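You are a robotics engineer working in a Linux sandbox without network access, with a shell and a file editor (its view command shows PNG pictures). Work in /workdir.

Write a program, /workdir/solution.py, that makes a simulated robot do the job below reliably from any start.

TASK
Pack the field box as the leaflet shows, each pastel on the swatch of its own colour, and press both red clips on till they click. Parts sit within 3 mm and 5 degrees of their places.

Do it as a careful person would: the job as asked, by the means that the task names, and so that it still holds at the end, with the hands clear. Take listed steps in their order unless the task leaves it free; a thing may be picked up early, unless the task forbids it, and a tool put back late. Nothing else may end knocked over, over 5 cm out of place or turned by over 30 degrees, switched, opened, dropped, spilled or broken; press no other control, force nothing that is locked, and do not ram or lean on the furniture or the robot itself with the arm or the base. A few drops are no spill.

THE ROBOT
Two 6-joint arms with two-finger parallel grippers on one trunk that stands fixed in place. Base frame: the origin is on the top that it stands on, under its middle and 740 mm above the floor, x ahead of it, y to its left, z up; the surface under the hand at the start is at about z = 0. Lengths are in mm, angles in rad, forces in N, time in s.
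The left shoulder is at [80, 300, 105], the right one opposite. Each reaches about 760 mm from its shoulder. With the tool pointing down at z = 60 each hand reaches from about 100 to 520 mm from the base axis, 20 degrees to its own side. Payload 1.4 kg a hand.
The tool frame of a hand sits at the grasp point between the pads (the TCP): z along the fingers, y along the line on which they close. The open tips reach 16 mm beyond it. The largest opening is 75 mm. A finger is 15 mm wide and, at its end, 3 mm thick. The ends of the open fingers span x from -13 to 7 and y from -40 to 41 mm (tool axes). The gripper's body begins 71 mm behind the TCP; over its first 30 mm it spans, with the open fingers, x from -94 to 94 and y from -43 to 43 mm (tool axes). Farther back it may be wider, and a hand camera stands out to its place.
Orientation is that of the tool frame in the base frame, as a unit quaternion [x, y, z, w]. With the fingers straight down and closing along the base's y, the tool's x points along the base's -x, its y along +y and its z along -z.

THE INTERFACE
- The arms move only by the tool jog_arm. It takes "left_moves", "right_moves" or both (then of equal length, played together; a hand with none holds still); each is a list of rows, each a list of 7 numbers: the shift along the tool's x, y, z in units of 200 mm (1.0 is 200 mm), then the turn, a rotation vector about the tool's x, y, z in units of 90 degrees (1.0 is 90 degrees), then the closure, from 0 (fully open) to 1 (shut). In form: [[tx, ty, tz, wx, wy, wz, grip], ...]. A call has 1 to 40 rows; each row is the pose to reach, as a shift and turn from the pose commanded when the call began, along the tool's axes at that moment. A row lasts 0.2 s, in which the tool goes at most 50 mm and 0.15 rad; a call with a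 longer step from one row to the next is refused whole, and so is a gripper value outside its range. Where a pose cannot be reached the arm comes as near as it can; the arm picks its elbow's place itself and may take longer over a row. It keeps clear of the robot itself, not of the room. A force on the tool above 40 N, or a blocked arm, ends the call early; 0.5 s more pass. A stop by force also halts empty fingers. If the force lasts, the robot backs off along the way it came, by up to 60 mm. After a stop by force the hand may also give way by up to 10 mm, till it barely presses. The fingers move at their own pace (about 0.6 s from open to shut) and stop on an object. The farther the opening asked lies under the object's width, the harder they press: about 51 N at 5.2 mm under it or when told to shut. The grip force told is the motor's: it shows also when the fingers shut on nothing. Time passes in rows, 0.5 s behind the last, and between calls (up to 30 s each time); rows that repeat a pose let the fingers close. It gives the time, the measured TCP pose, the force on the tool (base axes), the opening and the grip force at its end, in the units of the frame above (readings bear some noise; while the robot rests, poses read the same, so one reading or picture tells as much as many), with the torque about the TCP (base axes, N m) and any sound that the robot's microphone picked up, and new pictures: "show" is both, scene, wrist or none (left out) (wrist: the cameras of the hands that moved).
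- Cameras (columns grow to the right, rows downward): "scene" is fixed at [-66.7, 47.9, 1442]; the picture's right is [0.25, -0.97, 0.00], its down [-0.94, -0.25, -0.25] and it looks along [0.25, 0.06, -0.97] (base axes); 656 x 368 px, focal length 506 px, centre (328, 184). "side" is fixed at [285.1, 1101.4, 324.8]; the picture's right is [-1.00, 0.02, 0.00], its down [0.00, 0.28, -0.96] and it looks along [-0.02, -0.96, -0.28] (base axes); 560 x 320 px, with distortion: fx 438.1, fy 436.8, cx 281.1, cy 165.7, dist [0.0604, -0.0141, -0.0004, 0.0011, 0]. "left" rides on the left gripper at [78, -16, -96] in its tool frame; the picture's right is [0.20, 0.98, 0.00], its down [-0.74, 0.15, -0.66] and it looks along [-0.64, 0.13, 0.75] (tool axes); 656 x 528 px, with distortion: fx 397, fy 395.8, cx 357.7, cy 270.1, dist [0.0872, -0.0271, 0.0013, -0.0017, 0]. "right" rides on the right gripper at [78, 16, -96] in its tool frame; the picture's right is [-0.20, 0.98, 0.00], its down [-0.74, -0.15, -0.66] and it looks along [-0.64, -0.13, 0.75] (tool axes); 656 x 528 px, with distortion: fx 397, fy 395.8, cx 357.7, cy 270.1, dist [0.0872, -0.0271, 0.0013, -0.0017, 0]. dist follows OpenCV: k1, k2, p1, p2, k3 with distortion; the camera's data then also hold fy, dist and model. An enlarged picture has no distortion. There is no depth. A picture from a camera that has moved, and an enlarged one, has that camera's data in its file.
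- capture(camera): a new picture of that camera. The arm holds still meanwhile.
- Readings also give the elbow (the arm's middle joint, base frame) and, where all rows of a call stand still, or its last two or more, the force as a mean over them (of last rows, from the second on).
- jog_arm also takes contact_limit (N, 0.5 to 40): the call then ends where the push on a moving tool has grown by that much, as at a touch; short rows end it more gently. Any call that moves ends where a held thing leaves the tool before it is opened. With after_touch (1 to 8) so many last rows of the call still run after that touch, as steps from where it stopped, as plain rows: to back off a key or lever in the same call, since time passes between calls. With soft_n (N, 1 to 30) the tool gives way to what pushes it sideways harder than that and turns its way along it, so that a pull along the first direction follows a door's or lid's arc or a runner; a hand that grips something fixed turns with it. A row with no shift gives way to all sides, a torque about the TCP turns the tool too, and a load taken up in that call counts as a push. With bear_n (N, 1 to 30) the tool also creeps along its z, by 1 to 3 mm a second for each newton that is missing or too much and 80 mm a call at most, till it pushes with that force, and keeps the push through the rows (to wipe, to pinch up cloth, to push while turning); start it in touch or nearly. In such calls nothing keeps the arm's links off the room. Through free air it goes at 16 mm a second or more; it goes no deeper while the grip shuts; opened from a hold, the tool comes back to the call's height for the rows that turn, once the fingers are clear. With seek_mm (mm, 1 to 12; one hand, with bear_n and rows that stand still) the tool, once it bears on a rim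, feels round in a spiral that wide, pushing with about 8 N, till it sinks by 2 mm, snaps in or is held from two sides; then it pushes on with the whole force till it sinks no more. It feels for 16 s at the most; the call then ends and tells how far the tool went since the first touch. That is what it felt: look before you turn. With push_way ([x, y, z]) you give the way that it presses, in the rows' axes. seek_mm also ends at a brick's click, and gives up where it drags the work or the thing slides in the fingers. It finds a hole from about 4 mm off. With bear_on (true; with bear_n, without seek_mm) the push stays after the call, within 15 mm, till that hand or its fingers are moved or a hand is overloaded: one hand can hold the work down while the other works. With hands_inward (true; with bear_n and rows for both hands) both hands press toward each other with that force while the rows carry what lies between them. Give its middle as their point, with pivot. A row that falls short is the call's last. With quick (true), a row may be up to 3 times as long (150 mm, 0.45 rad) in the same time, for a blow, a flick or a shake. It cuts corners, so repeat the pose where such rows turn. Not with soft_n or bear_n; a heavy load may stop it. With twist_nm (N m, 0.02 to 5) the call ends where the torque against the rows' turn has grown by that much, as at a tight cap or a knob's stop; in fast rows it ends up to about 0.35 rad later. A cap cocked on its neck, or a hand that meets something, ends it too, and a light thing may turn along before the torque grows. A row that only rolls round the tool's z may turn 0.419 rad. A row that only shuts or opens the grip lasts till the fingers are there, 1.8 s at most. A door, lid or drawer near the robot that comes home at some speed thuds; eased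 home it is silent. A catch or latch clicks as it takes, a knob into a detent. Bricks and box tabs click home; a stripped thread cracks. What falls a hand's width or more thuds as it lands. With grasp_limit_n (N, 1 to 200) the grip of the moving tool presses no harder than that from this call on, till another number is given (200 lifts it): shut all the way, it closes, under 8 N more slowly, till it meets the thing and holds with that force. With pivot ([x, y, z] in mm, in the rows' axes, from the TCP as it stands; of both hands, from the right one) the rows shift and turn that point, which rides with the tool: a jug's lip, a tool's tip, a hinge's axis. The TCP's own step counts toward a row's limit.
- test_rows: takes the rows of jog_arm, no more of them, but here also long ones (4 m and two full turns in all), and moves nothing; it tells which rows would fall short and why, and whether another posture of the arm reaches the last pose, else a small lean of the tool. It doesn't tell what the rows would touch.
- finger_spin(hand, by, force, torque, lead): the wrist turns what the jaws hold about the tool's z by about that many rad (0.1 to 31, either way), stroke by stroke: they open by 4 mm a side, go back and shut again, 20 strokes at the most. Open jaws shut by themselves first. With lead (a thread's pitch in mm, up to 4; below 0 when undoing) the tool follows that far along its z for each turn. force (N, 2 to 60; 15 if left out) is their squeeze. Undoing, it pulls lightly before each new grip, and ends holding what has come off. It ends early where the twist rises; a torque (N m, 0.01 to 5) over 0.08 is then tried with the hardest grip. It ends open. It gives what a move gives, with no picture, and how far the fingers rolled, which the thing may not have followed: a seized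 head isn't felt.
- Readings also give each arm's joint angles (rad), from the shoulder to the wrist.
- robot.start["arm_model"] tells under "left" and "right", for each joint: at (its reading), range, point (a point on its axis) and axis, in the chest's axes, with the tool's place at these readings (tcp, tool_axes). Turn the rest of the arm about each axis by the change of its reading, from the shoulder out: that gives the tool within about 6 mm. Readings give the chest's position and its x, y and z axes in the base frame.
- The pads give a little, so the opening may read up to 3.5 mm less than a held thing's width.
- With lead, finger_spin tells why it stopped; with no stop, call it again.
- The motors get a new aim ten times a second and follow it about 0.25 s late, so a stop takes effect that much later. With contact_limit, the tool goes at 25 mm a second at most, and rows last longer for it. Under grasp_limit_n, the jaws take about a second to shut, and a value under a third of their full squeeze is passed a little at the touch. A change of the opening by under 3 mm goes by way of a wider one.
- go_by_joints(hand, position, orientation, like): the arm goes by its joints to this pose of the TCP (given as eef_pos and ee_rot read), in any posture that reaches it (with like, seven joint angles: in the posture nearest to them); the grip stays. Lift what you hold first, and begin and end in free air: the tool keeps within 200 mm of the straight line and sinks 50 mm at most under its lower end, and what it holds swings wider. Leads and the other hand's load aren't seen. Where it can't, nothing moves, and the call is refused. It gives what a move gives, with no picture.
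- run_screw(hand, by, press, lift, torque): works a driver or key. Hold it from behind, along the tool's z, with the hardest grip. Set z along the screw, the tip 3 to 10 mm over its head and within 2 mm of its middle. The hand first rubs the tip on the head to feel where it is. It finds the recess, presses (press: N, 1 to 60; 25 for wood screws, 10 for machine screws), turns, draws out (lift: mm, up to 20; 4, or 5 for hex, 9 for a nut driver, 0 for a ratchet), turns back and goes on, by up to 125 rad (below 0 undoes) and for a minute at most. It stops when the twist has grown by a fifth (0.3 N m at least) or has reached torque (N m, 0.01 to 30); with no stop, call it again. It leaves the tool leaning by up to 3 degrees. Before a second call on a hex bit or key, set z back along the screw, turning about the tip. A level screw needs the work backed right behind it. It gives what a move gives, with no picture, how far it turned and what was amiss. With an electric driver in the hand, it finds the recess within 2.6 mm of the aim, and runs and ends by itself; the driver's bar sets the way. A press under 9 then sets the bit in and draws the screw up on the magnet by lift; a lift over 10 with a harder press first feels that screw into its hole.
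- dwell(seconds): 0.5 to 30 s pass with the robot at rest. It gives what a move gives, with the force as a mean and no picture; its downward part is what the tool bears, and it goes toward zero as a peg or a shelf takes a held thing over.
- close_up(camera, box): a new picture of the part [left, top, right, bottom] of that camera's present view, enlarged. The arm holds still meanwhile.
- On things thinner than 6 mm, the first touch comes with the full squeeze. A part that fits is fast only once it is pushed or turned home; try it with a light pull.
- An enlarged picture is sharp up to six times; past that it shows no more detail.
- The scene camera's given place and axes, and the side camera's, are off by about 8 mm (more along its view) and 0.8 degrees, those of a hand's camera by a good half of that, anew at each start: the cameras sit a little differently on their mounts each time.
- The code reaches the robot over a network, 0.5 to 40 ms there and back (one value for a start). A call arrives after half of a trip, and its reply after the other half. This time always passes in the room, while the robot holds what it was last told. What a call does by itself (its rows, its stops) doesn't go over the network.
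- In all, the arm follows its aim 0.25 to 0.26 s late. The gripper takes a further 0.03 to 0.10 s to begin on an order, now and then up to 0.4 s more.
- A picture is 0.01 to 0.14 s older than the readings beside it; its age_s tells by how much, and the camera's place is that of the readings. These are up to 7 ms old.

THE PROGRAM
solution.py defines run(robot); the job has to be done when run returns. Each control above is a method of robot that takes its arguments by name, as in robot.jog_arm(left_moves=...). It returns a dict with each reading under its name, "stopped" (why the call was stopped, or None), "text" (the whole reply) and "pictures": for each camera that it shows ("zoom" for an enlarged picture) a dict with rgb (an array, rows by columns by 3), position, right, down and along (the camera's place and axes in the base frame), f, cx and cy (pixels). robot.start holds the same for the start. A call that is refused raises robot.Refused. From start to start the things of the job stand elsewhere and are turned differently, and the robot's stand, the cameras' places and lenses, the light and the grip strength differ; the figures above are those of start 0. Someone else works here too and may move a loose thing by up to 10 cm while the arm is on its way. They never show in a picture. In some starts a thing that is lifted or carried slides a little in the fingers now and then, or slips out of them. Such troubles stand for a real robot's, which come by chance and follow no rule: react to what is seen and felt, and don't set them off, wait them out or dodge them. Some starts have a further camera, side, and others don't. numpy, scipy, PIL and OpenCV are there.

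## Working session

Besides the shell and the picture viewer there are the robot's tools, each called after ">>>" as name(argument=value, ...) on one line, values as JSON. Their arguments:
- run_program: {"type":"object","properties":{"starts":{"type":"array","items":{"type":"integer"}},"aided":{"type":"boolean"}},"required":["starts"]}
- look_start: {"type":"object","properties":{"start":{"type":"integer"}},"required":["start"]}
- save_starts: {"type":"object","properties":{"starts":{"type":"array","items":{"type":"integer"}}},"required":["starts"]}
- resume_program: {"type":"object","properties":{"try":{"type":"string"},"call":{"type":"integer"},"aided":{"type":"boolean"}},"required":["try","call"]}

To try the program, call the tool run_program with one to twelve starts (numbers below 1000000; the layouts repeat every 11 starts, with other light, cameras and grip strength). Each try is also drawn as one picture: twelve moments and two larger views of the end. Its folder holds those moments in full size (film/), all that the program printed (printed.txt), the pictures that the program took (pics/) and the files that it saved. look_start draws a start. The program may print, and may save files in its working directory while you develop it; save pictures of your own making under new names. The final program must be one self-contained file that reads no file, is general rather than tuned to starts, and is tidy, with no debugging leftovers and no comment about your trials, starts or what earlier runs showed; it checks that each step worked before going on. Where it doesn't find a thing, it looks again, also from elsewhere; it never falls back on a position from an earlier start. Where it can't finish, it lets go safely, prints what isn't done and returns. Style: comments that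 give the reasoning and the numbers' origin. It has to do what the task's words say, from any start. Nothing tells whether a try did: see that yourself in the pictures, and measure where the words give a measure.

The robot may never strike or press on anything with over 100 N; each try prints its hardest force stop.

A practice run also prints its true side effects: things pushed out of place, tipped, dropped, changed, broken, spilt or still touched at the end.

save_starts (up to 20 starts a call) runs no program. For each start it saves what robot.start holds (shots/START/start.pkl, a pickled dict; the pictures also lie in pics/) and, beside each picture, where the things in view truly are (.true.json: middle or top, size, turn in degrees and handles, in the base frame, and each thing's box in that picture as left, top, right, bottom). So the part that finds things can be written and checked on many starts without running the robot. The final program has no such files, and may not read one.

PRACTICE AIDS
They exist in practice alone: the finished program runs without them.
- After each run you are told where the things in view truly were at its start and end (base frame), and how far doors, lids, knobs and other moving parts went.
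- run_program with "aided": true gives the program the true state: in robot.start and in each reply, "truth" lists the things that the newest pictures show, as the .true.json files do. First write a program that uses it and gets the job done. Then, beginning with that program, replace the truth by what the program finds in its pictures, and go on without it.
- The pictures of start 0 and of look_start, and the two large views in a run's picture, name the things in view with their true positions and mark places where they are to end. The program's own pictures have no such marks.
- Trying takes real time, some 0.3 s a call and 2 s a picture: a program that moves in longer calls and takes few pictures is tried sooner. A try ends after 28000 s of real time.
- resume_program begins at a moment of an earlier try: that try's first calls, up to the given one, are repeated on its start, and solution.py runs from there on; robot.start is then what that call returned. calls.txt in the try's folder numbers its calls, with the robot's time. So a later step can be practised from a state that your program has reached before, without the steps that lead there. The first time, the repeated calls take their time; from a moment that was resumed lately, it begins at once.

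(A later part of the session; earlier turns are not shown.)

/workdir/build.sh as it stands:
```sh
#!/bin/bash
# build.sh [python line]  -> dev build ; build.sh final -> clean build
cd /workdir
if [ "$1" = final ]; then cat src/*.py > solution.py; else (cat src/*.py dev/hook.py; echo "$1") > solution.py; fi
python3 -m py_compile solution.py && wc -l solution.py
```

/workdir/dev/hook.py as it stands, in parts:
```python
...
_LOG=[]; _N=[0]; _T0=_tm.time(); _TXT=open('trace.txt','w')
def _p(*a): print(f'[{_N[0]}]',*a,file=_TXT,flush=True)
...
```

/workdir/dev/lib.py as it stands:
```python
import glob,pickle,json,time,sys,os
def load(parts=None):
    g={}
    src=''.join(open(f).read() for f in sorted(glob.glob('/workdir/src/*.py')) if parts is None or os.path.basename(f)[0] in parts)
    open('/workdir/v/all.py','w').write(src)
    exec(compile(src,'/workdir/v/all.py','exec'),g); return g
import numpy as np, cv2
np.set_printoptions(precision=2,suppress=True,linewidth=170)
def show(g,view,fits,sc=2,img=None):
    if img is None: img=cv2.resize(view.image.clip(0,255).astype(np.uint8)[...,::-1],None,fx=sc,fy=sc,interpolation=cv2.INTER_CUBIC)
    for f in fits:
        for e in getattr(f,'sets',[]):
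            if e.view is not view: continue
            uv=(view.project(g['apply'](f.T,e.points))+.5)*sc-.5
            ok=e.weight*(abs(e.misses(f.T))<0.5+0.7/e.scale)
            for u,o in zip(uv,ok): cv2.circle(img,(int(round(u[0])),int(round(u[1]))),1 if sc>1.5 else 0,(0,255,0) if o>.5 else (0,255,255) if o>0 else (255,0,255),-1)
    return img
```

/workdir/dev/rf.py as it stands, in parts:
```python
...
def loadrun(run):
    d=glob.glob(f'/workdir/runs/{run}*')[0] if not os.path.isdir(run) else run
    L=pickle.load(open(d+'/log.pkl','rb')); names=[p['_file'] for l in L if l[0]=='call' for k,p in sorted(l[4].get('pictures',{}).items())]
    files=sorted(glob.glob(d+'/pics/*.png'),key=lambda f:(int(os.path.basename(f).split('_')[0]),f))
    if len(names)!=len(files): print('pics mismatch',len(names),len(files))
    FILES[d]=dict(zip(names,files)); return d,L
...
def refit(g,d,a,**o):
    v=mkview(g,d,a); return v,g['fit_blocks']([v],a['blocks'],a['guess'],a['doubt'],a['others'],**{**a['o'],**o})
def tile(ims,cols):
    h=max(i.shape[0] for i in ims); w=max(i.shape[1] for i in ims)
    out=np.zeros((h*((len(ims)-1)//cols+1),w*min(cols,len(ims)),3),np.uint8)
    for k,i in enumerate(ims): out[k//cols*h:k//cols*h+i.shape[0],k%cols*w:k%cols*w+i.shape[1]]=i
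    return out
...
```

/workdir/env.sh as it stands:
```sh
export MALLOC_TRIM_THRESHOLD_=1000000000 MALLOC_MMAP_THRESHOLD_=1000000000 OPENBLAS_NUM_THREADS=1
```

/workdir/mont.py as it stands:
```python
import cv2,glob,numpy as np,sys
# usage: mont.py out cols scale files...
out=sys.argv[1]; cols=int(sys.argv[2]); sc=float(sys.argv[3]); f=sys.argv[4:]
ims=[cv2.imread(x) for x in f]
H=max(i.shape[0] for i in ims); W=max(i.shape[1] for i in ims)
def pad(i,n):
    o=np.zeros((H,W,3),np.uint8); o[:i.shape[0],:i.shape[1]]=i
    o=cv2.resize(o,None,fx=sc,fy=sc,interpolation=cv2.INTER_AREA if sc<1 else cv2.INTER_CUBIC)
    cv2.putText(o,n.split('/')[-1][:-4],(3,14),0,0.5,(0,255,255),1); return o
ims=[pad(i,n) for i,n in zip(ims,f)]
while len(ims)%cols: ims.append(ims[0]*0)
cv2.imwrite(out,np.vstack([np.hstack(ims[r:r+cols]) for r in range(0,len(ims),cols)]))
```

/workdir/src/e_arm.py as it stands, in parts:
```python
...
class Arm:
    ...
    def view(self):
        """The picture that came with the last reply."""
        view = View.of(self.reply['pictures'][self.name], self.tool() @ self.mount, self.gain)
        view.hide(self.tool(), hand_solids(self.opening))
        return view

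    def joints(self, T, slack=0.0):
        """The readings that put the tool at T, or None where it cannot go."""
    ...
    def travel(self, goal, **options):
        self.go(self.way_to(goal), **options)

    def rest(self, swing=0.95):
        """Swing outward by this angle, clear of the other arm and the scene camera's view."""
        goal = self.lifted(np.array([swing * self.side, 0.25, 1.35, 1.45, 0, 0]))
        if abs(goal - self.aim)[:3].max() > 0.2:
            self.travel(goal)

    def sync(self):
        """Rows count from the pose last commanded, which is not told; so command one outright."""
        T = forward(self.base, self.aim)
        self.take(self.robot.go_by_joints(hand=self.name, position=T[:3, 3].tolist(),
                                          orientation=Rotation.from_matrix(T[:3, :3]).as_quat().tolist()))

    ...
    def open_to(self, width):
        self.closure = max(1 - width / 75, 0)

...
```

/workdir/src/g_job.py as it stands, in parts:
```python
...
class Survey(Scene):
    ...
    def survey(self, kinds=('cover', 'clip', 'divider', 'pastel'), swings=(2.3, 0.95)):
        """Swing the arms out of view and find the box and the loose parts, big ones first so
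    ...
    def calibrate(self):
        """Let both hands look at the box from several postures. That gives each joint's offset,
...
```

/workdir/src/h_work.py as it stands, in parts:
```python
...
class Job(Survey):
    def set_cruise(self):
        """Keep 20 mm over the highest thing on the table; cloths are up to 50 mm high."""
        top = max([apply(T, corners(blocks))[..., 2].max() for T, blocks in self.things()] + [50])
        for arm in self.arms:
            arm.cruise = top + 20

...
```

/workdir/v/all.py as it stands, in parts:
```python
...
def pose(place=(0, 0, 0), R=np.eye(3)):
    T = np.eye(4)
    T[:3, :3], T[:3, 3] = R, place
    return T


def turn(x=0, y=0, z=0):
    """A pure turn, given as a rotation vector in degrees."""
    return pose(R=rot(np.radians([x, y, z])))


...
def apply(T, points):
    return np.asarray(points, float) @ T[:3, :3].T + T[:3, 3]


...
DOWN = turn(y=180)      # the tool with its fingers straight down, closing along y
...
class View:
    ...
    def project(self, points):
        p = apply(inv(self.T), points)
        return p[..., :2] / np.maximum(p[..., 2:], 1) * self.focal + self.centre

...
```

```bash
cd /workdir && . ./env.sh && python3 dev/rf.py 012_start0 223,224,229,232,242,245,252,257,260 && cp v/r.png v/r1.png && python3 dev/rf.py 012_start0 268,269,272,277,287,289,308,318,320; python3 - <<'E'
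import pickle
L=pickle.load(open('runs/012_start0/log.pkl','rb'))
for l in L:
    if l[0]=='call' and l[1] in (318,): print(l[4]['text'][:1500]); print(l[4].keys())
print([ (l[1],[x for x in l[4]['text'].split('\n') if 'hear' in x or 'sound' in x or 'click' in x]) for l in L if l[0]=='call' and 'text' in l[4] and any(w in l[4]['text'] for w in ('hear','sound','click','thud'))])
E
```

```text
223 sight<pick 0.89 was 0.89 (-0.0 1.0 -1.6 | 0.2 1.7 0.2)
224 sight<pick 0.81 was 0.81 (-1.4 -0.7 -0.4 | 0.4 -0.2 0.1)
229 see_load<insert 0.92 was 0.92 (-0.2 0.2 -0.5 | 0.3 0.6 0.2)
229 see_box<insert 0.87 was 0.87 (-0.3 -0.2 0.3 | 0.0 -0.1 0.1)
232 see_box<insert 0.84 was 0.84 (0.9 -0.0 0.9 | -0.2 0.2 -0.0)
232 insert<pack 0.77 was 0.77 (-2.0 -0.9 2.0 | -1.3 1.0 0.0)
242 see_load<insert 0.95 was 0.95 (0.2 0.0 -0.0 | 0.0 -0.4 -0.1)
242 see_box<insert 0.82 was 0.82 (-0.4 -0.1 -0.0 | 0.0 0.1 0.2)
245 see_box<insert 0.77 was 0.77 (0.1 0.4 0.1 | -0.1 0.1 0.2)
245 insert<pack 0.91 was 0.91 (1.9 0.8 1.7 | -1.2 -1.3 -0.1)
252 see_load<insert 0.78 was 0.78 (0.4 -0.3 -0.4 | -0.8 -0.2 -0.0)
252 see_box<insert 0.84 was 0.84 (0.9 0.7 -0.0 | -0.9 -0.2 -0.2)
257 see_load<insert 0.92 was 0.92 (-0.1 -0.0 0.0 | 0.0 0.0 0.0)
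257 see_box<insert 0.95 was 0.95 (-0.6 -0.4 0.4 | -0.7 -0.2 -0.1)
260 see_box<insert 0.87 was 0.87 (-0.4 -0.3 1.0 | 1.2 0.3 0.3)
260 insert<pack 0.71 was 0.71 (-1.4 0.3 3.2 | 1.6 7.8 -0.5)
268 sight<pick 0.84 was 0.84 (-2.8 5.6 -0.8 | 4.2 -2.3 -1.5)
269 sight<pick 0.91 was 0.91 (0.8 0.5 -0.6 | 1.3 -0.7 -0.1)
272 see_load<insert 0.92 was 0.92 (1.9 -0.2 0.0 | 0.0 -0.4 -0.4)
272 see_box<insert 0.96 was 0.96 (-1.8 3.1 -0.2 | -1.3 -0.4 0.4)
277 see_load<insert 0.89 was 0.89 (-0.0 0.0 -0.0 | 0.1 0.0 -0.0)
277 see_box<insert 0.78 was 0.78 (-0.4 -2.0 1.5 | -0.3 -0.8 0.5)
289 see_box<insert 0.97 was 0.97 (-0.1 -3.3 -1.6 | 0.6 0.4 -0.7)
289 insert<pack 0.82 was 0.82 (0.9 0.8 9.4 | 0.4 4.6 0.4)
308 see_load<insert 0.90 was 0.90 (0.0 0.0 -0.0 | 0.1 -0.0 0.0)
308 see_box<insert 0.84 was 0.84 (0.3 0.4 -0.5 | 0.0 0.0 -0.0)
320 see_box<insert 0.81 was 0.81 (-0.3 -0.5 -0.5 | 0.6 -0.1 0.4)
320 insert<pack 0.83 was 0.83 (0.3 1.1 1.8 | 2.2 2.4 -1.8)
time_s: 871.9
left_eef_pos: [297.1, 151.2, 71.3]
left_ee_rot: [-0.03, 0.999, -0.002, 0.034]
left_contact_force: [2.0, 2.1, 20.0]
left_moment: [0.09, 0.63, -0.1]
left_grip_width: 10.9
left_gripper_force: 40.6
left_joint angles: [0.496, 0.133, 0.0, 1.888, 1.059, 1.6, 0.555]
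left_elbow: [106.9, 272.0, 367.0]
right_eef_pos: [240.7, -551.5, 169.7]
right_ee_rot: [0.455, 0.889, -0.023, 0.039]
right_contact_force: [0.5, -0.5, 0.5]
right_moment: [0.01, 0.03, -0.01]
right_grip_width: 20.1
right_gripper_force: 0.1
right_joint angles: [-0.944, 0.248, 0.0, 1.356, 1.447, 1.576, 0.002]
right_elbow: [109.1, -368.2, 358.3]
left joints allow a turn about the tool's z of: [2.793, -1.396]
chest position: [0.0, 0.1, 104.9]
chest axes: [[1.0, 0.0, 0.0002], [0.0, 1.0, 0.0001], [-0.0002, -0.0001, 1.0]]
dict_keys(['stopped', 'text', 'time_s', 'left_eef_pos', 'left_ee_rot', 'left_contact_force', 'left_moment', 'left_grip_width', 'left_gripper_force', 'left_joint angles', 'left_elbow', 'right_eef_pos', 'right_ee_rot', 'right_contact_force', 'right_moment', 'right_grip_width', 'right_gripper_force', 'right_joint angles', 'right_elbow', "left joints allow a turn about the tool's z of", 'chest position', 'chest axes', 'pictures'])
[]
```

View /workdir/v/r1.png

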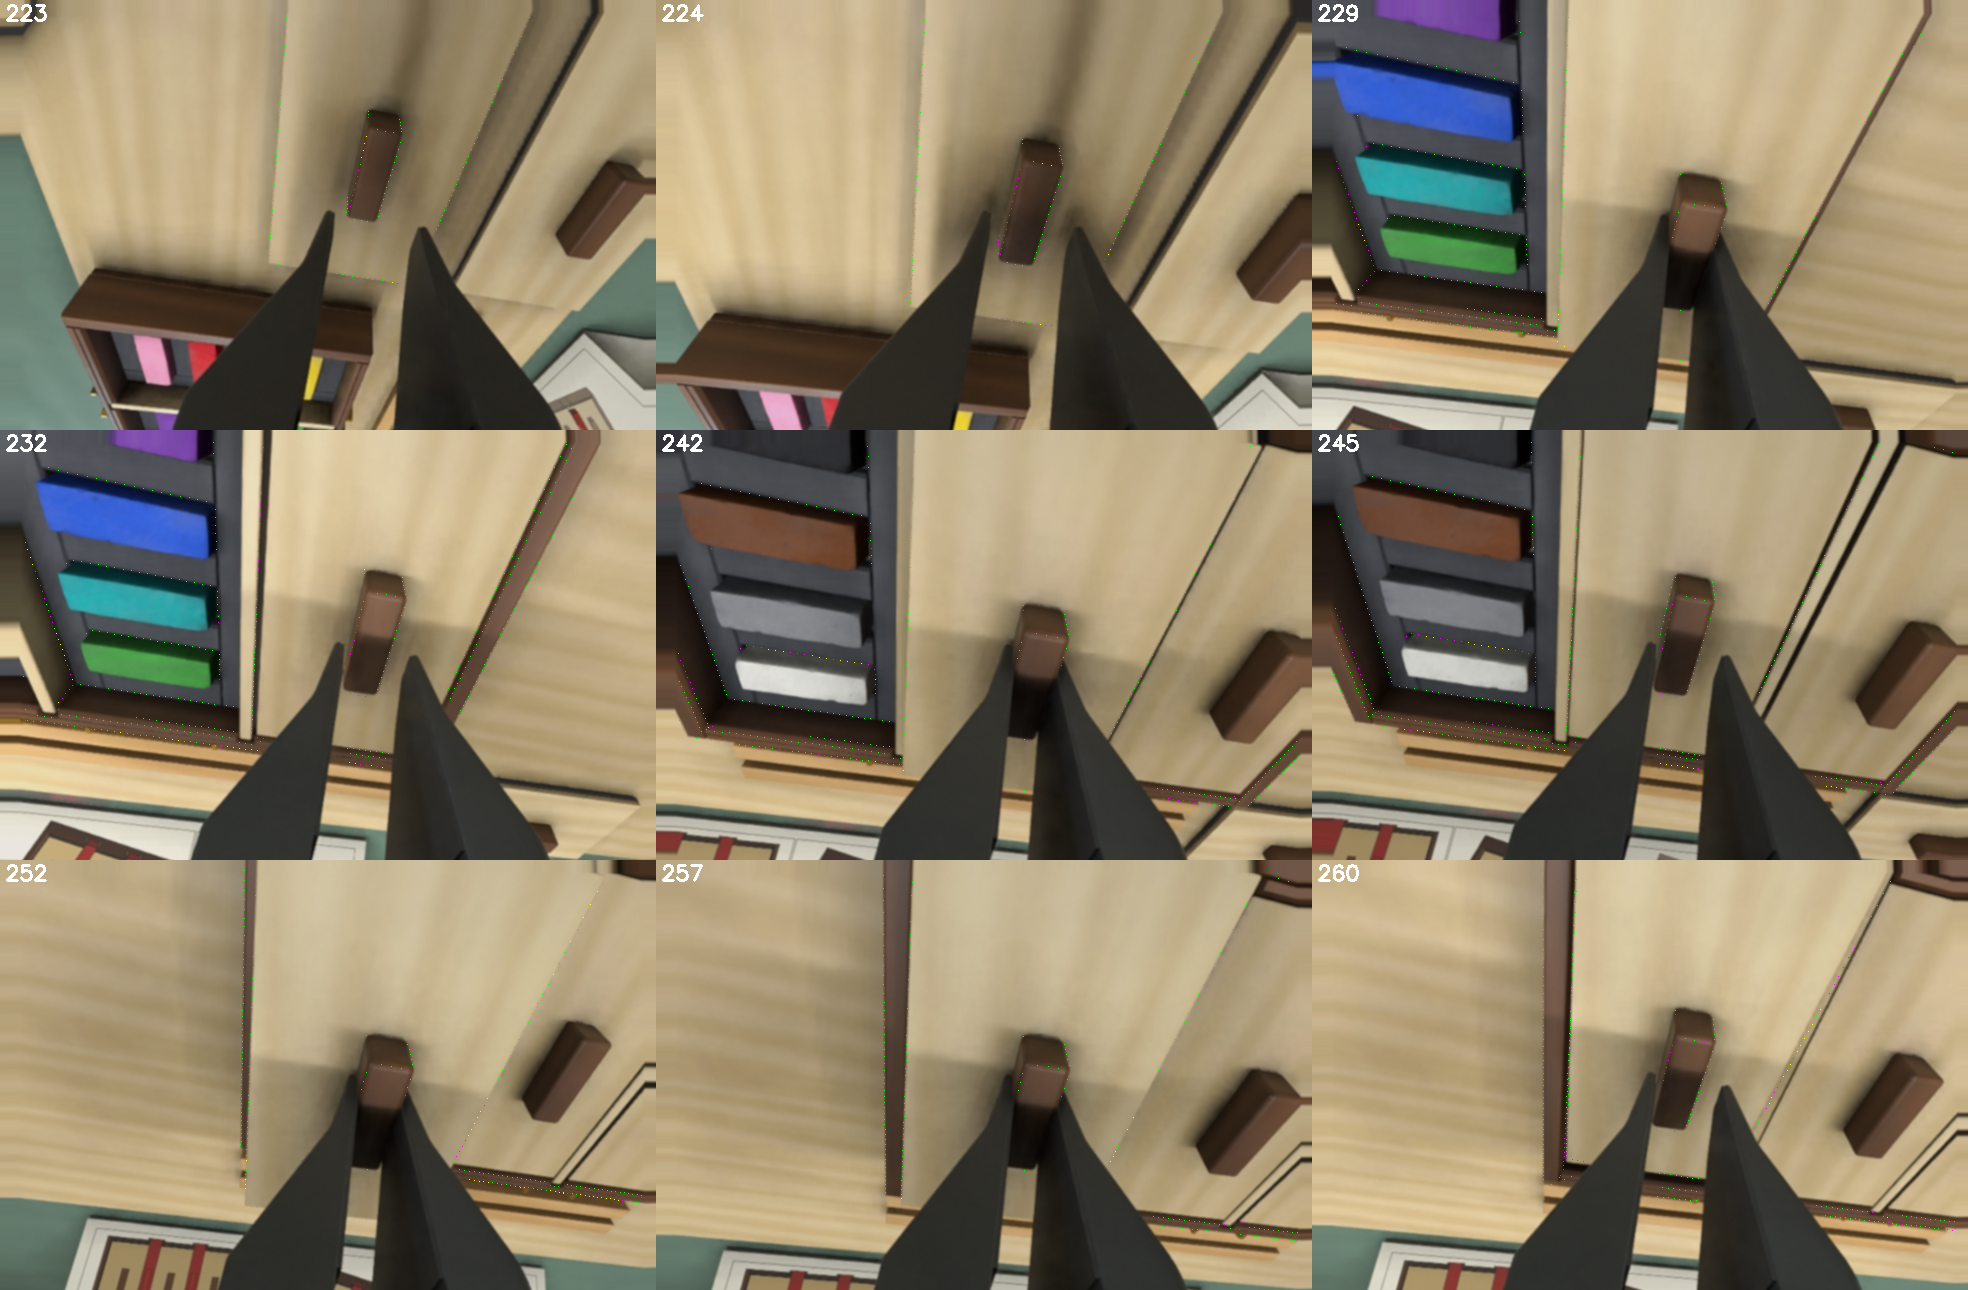

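View /workdir/v/r.png

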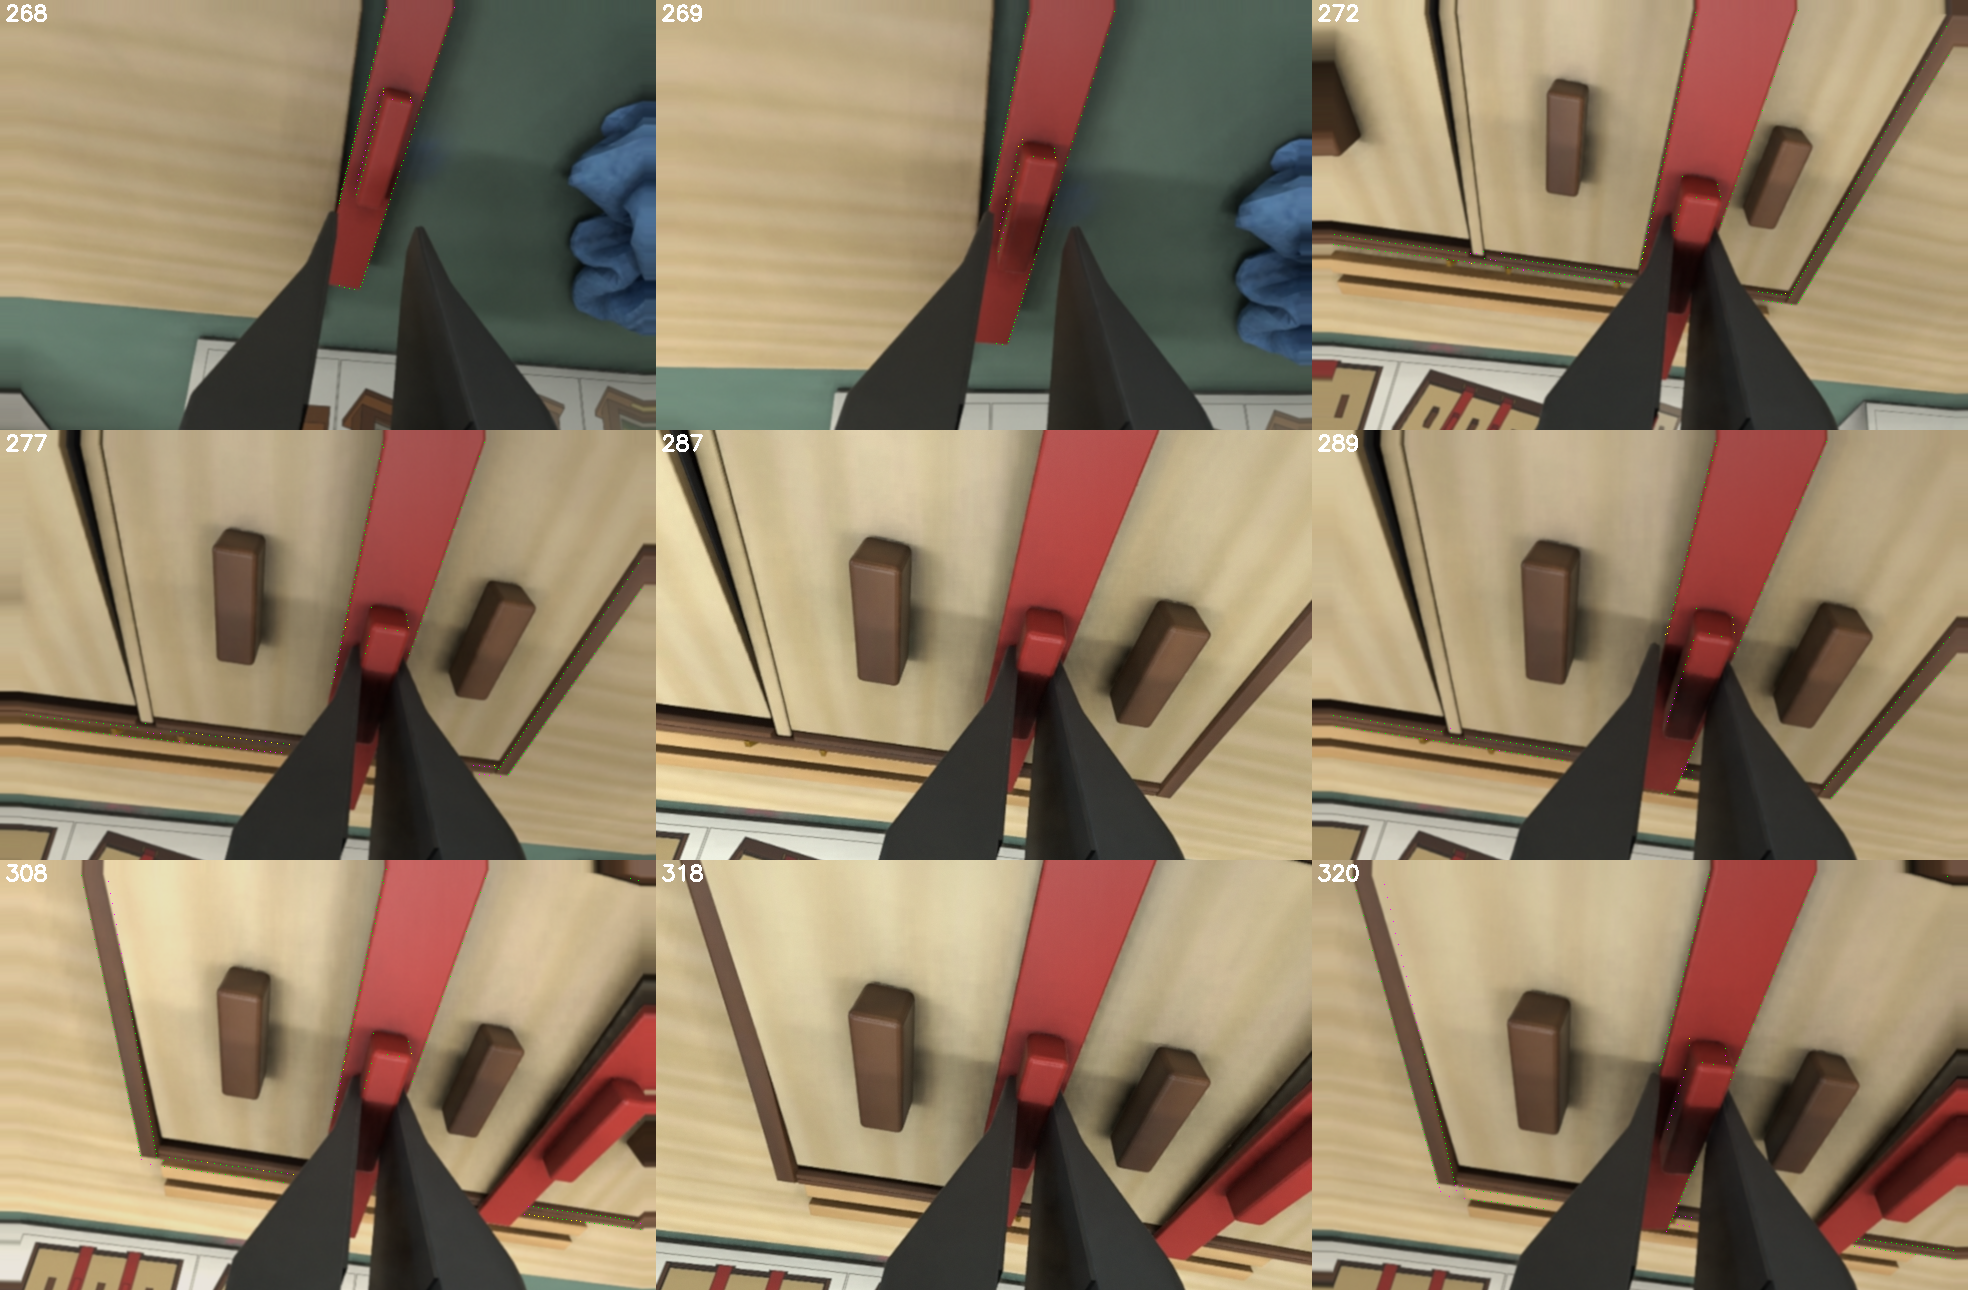

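```bash
cd /workdir && . ./env.sh && python3 - <<'E'
import json,glob
t=json.load(open(glob.glob('shots/0/pics/*scene*.true.json')[0]))['things']
print(t[0]); print(t[1]); print(t[-1]); print(t[-2])
E
cat > dev/t26.py <<'E'
from rf import *
g=load('abcde'); globals().update(g)
d,L=loadrun('012_start0'); ims=[]
for n,w,box in ((224,0,(250,100,490,330)),(229,0,(250,100,490,330)),(232,1,(250,100,490,330)),(269,0,(260,120,500,350)),(308,0,(250,120,490,350)),(320,1,(250,120,490,350))):
    a=[l for l in L if l[0]=='fit' and l[1]==n][w][3]; v,f=refit(g,d,a); im=show(g,v,[f],2.75)
    ims.append(im[int(box[1]*2.75):int(box[3]*2.75),int(box[0]*2.75):int(box[2]*2.75)])
cv2.imwrite('v/r.png',tile(ims,3))
E
python3 dev/t26.py; awk '/CHOOSE pink/{f=1} /CHOOSE cover 1/{f=0} f' runs/012_start0/trace.txt | grep "see_box\|CHOOSE" | uniq -w 5 | awk '/CHOOSE/{printf "\n%s %s %s %s %s %s | ",$3,$5,$7,$8,$9,$10} /see_box/{printf "%s %s %s %s, ",$6,$8,$9,$10}' | cut -c1-220
```

```text
{'name': 'field box', 'centre': [297.0, 200.0, 28.0], 'size': [288.0, 176.0, 40.0], 'yaw': -90.0, 'tilt': 0, 'foot_top_z': [8.0, 48.0], 'box': [268, 131, 371, 213]}
{'name': 'chunky pastel', 'centre': [101.0, 142.0, 9.0], 'size': [56.0, 17.0, 17.0], 'yaw': -115.0, 'tilt': 0, 'foot_top_z': [0.0, 17.0], 'box': [307, 235, 326, 252]}
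{'name': 'foam-lined cover', 'centre': [463.0, 450.0, 22.0], 'size': [84.0, 148.0, 28.0], 'yaw': 0.0, 'tilt': 0, 'foot_top_z': [8.0, 36.0], 'box': [224, 83, 263, 115]}
{'name': 'foam-lined cover', 'centre': [355.0, 450.0, 22.0], 'size': [84.0, 148.0, 28.0], 'yaw': 0.0, 'tilt': 0, 'foot_top_z': [8.0, 36.0], 'box': [212, 115, 261, 151]}

pink right [ 435. -192. 5.] | 
pink right [ 425. -195. 6.] | 
pink left [261. 1. 8.] side | 
pink left [264. -0. 10.] side | n729 (-0.3 2.1 -1.6, n532 (1.4 -0.3 0.1, n645 (-0.6 -0.1 -0.1, 
red left [ 63. -125. 5.] | n843 (-1.2 -0.8 0.1, n700 (0.8 -0.1 0.4, n777 (-0.2 0.9 0.4, 
orange right [ 517. -122. 2.] | 
orange left [261. -0. 9.] side | 
orange left [262. 0. 11.] side | n563 (0.4 -1.3 -0.4, n505 (0.2 0.1 -0.9, n491 (0.3 -0.1 0.4, n482 (0.2 0.2 0.2, n490 (-0.6 0.2 -0.1, n535 (-0.3 -0.7 -0.1, 
yellow left [ 95. 142. 3.] | n491 (-1.1 -0.9 1.5, n399 (0.1 0.8 -0.1, n413 (0.5 -0.4 -0.0, n466 (-0.8 0.1 -0.0, 
purple left [255. -95. 11.] side | n688 (2.3 2.8 -1.2, n481 (1.1 -0.4 -0.1, n573 (-0.2 -0.4 0.0, 
blue right [ 451. -125. 6.] | n849 (-3.8 -0.3 2.8, n716 (0.4 0.6 0.5, n728 (0.3 -0.1 -0.4, 
teal left [343. -71. 10.] side | n818 (1.0 0.9 -2.1, n620 (1.5 -0.9 -0.1, n625 (0.3 -0.0 -0.2, n701 (-0.2 0.5 0.1, 
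green left [339. 13. 9.] side | n729 (-0.9 0.4 0.6, n532 (0.2 -0.3 -0.7, n538 (0.4 0.2 -0.0, n622 (0.2 -0.0 0.5, 
black left [149. -63. 3.] side | n568 (0.4 -0.8 -0.6, n452 (-0.0 0.5 -0.3, n498 (0.2 0.0 -0.1, 
brown left [487. 103. 9.] side | n572 (0.7 0.3 2.5, n503 (-0.5 -0.8 -1.6, n503 (-0.5 -0.0 -0.8, n529 (0.4 -0.1 0.1, 
grey left [127. 60. 3.] side | n586 (-1.9 0.9 1.6, n483 (0.4 -0.2 0.4, n507 (0.2 -0.1 0.7, 
white left [453. -13. 7.] side | n437 (0.5 0.8 -2.0, n340 (0.6 0.4 -1.0, n349 (0.3 0.3 -0.1, n343 (0.3 -0.4 0.0, n340 (0.4 0.6 0.3, n356 (-0.1 -0.4 -0.4, n394 (-0.5 0.2 0.3, 
```

View /workdir/v/r.png

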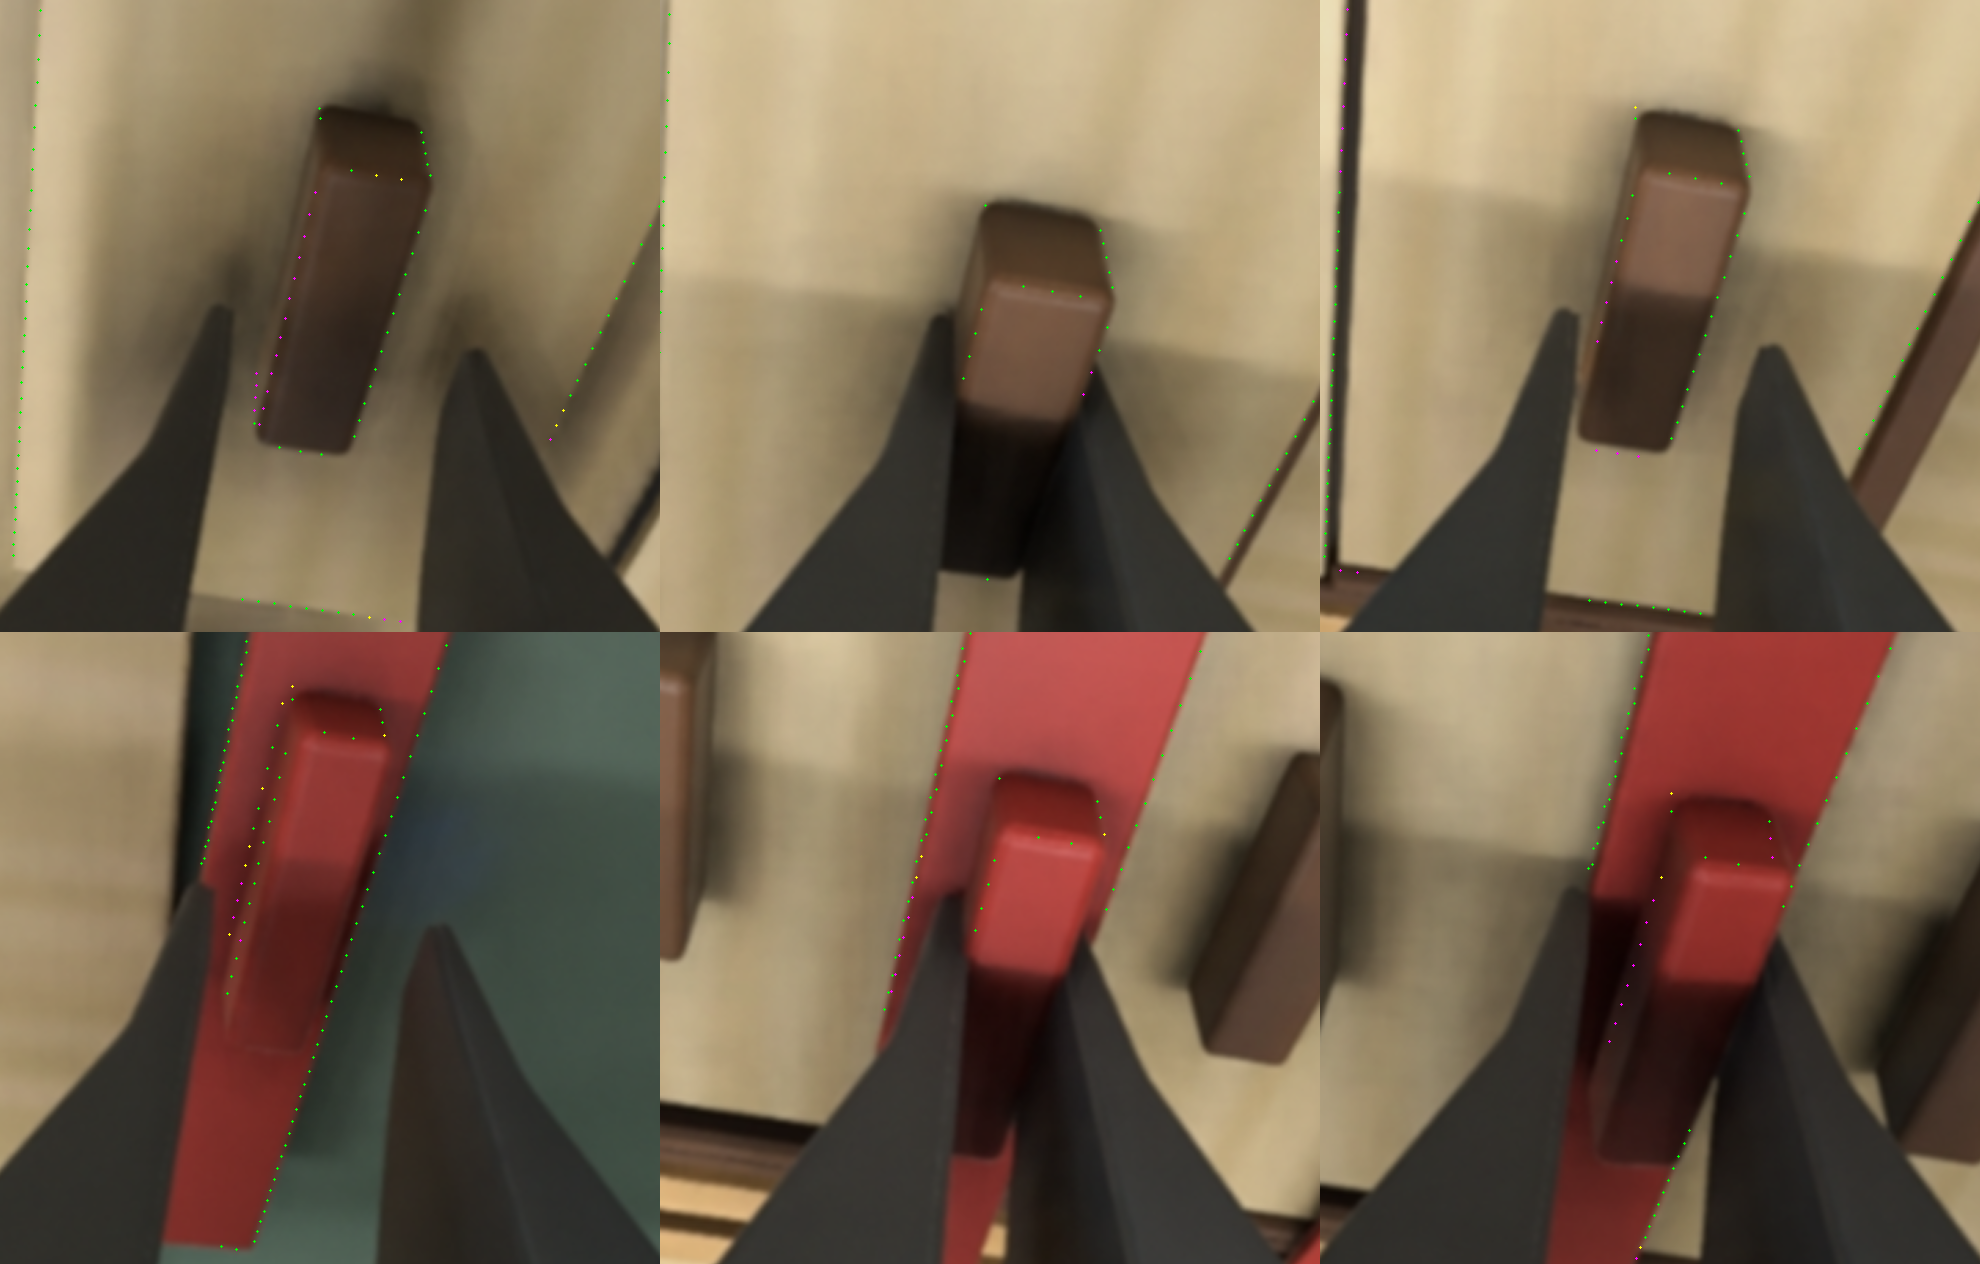

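```bash
cd /workdir && . ./env.sh && cat > dev/x1.py <<'E'
def _work(s):
    for a in s.arms: a.sync()
    s.calibrate(); s.survey(); s.set_cruise()
    a=s.arms[0]; a.open_to(75)
    clip=min((p for p in s.parts if p.kind=='clip'),key=lambda p:p.T[1,3]); cov=min((p for p in s.parts if p.kind=='cover'),key=lambda p:abs(p.T[0,3]-355))
    def shot(place,yaw,lean,targets,size=150):
        T=pose(place)@turn(z=yaw)@turn(y=-lean)@DOWN; q=a.joints(T)
        if q is None: _p('unreachable',place); return
        a.travel(q,settle=True,look=True); v=a.view(); _LOG.append(('shot',_N[0],v.T,a.gain))
        for t in targets:
            u=v.project(t); w=np.array([size,size*528/656]); c=(u-w/2).clip(0,[656,528]-w)
            s.robot.close_up(camera='left',box=[int(x) for x in (*c,*(c+w))])
    C=clip.T
    if C[0,0]<0: C=C@turn(z=180)
    x,y=C[:2,3]
    shot((x-85,y+35,75),-90,35,[apply(C,(-87,0,11))],120)
    shot((x-60,y+50,75),-80,35,[apply(C,(-87,0,11)),apply(C,(0,0,28))],170)
    shot((x-20,y+90,75),-60,35,[apply(C,(87,0,11)),apply(C,(0,0,28))],150)
    shot((x,y+75,110),-90,10,[apply(C,(0,0,28))],200)
    x,y=cov.T[:2,3]
    shot((x-70,y,75),0,35,[cov.T[:3,3]+[-42,60,5],cov.T[:3,3]+[0,0,18]],170)
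    shot((x-50,y-60,85),30,30,[cov.T[:3,3]+[-42,-70,5],cov.T[:3,3]+[0,0,18]],170)
    shot((x+20,y,120),0,0,[],170)
    shot((x,y+20,120),-90,0,[],170)
    a.rest()
Job.work=_work
E
./build.sh "$(cat dev/x1.py)"
```

```text
1522 solution.py
```

>>> run_program(starts=[0])

```text
start 0: the program ran to its end; ended at 186 s after 61 calls; force stops 0; side effects: none; picture: runs/013_start0/film.png
truly, at the start (base frame, mm): field box middle [297.0, 200.0, 28.0], turned -90.0 degrees; chunky pastel middle [101.0, 142.0, 9.0], turned -115.0 degrees; chunky pastel middle [529.0, -118.0, 13.0], turned -141.0 degrees; chunky pastel middle [68.0, -122.0, 9.0], turned -10.0 degrees; chunky pastel middle [438.0, -190.0, 17.0], turned 169.0 degrees; chunky pastel middle [343.0, 14.0, 17.0], turned 66.0 degrees; chunky pastel middle [348.0, -70.0, 17.0], turned 179.0 degrees; chunky pastel middle [462.0, -120.0, 17.0], turned -45.0 degrees; chunky pastel middle [260.0, -95.0, 17.0], turned 122.0 degrees; chunky pastel middle [454.0, -13.0, 17.0], turned -41.0 degrees; chunky pastel middle [133.0, 61.0, 9.0], turned 129.0 degrees; chunky pastel middle [491.0, 101.0, 17.0], turned -64.0 degrees; chunky pastel middle [153.0, -61.0, 9.0], turned -86.0 degrees; foam-lined cover middle [183.0, 495.0, 21.0], turned -44.0 degrees; foam-lined cover middle [355.0, 450.0, 22.0], turned 0.0 degrees; foam-lined cover middle [463.0, 450.0, 22.0], turned 0.0 degrees
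truly, at the end (base frame, mm): field box middle [297.0, 200.0, 28.0], turned -90.0 degrees; chunky pastel middle [101.0, 142.0, 9.0], turned -115.0 degrees; chunky pastel middle [529.0, -118.0, 13.0], turned -141.0 degrees; chunky pastel middle [68.0, -122.0, 9.0], turned -10.0 degrees; chunky pastel middle [438.0, -190.0, 17.0], turned 169.0 degrees; chunky pastel middle [343.0, 14.0, 17.0], turned 66.0 degrees; chunky pastel middle [348.0, -70.0, 17.0], turned 179.0 degrees; chunky pastel middle [462.0, -120.0, 17.0], turned -45.0 degrees; chunky pastel middle [260.0, -95.0, 17.0], turned 122.0 degrees; chunky pastel middle [454.0, -13.0, 17.0], turned -41.0 degrees; chunky pastel middle [133.0, 61.0, 9.0], turned 129.0 degrees; chunky pastel middle [491.0, 101.0, 17.0], turned -64.0 degrees; chunky pastel middle [153.0, -61.0, 9.0], turned -86.0 degrees; foam-lined cover middle [183.0, 495.0, 21.0], turned -44.0 degrees; foam-lined cover middle [355.0, 450.0, 22.0], turned 0.0 degrees; foam-lined cover middle [463.0, 450.0, 22.0], turned 0.0 degrees
calls 61 real 165 cpu 58
```

```bash
cd /workdir && tail -12 runs/013_start0/trace.txt | cut -c1-150; python3 mont.py v/m.png 4 0.75 $(ls runs/013_start0/pics/*.png | tail -19)
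```

```text
[26]     res r [0.94 0.83 0.7  1.25 0.21 1.01] (1.1 -0.8 -0.2 | -0.2 0.1 0.1)
[30] l rest<survey n19 at [-143.  528.  169.] err (-0.7 0.3 -1.1 | -0.1 -0.3 0.1) F [-1.  1.  1.] w75.0 t113 
[35] survey box [291.6 199.4   8.7] -90.1 missing []
[38] l shot<run n49 at [ 206. -139.   74.] err (-0.4 0.6 -0.9 | 0.2 -0.1 0.0) F [-0.  1.  1.] w75.0 t138 
[41] l shot<run n17 at [ 231. -125.   74.] err (-0.1 -0.1 -1.0 | -0.0 0.1 -0.1) F [-0.  1. -1.] w75.0 t144 
[44] l shot<run n17 at [272. -85.  75.] err (0.2 -0.9 -0.1 | 0.0 -0.2 -0.1) F [-2.  2. -1.] w75.0 t149 
[48] l shot<run n24 at [292. -99. 113.] err (0.3 0.5 2.8 | -0.3 -0.1 0.3) F [-0.  0. -0.] w75.0 t155 
[51] l shot<run n31 at [279. 448.  74.] err (0.3 -0.8 -0.7 | 0.1 0.2 0.0) F [-0. -1.  0.] w75.0 t163 
[54] l shot<run n17 at [299. 389.  85.] err (0.4 0.4 -0.3 | 0.0 0.2 0.0) F [-0.  1.  0.] w75.0 t167 
[57] l shot<run n22 at [369. 449. 121.] err (-0.0 0.4 0.6 | -0.0 0.1 -0.2) F [-0. -0.  0.] w75.0 t172 
[59] l shot<run n24 at [349. 469. 120.] err (0.1 0.1 0.1 | -0.0 -0.2 0.0) F [ 0. -0.  0.] w75.0 t178 
[61] l rest<run n19 at [238. 547. 169.] err (0.3 -0.3 -0.9 | 0.1 -0.0 -0.3) F [-1. -1. -1.] w75.0 t186 
```

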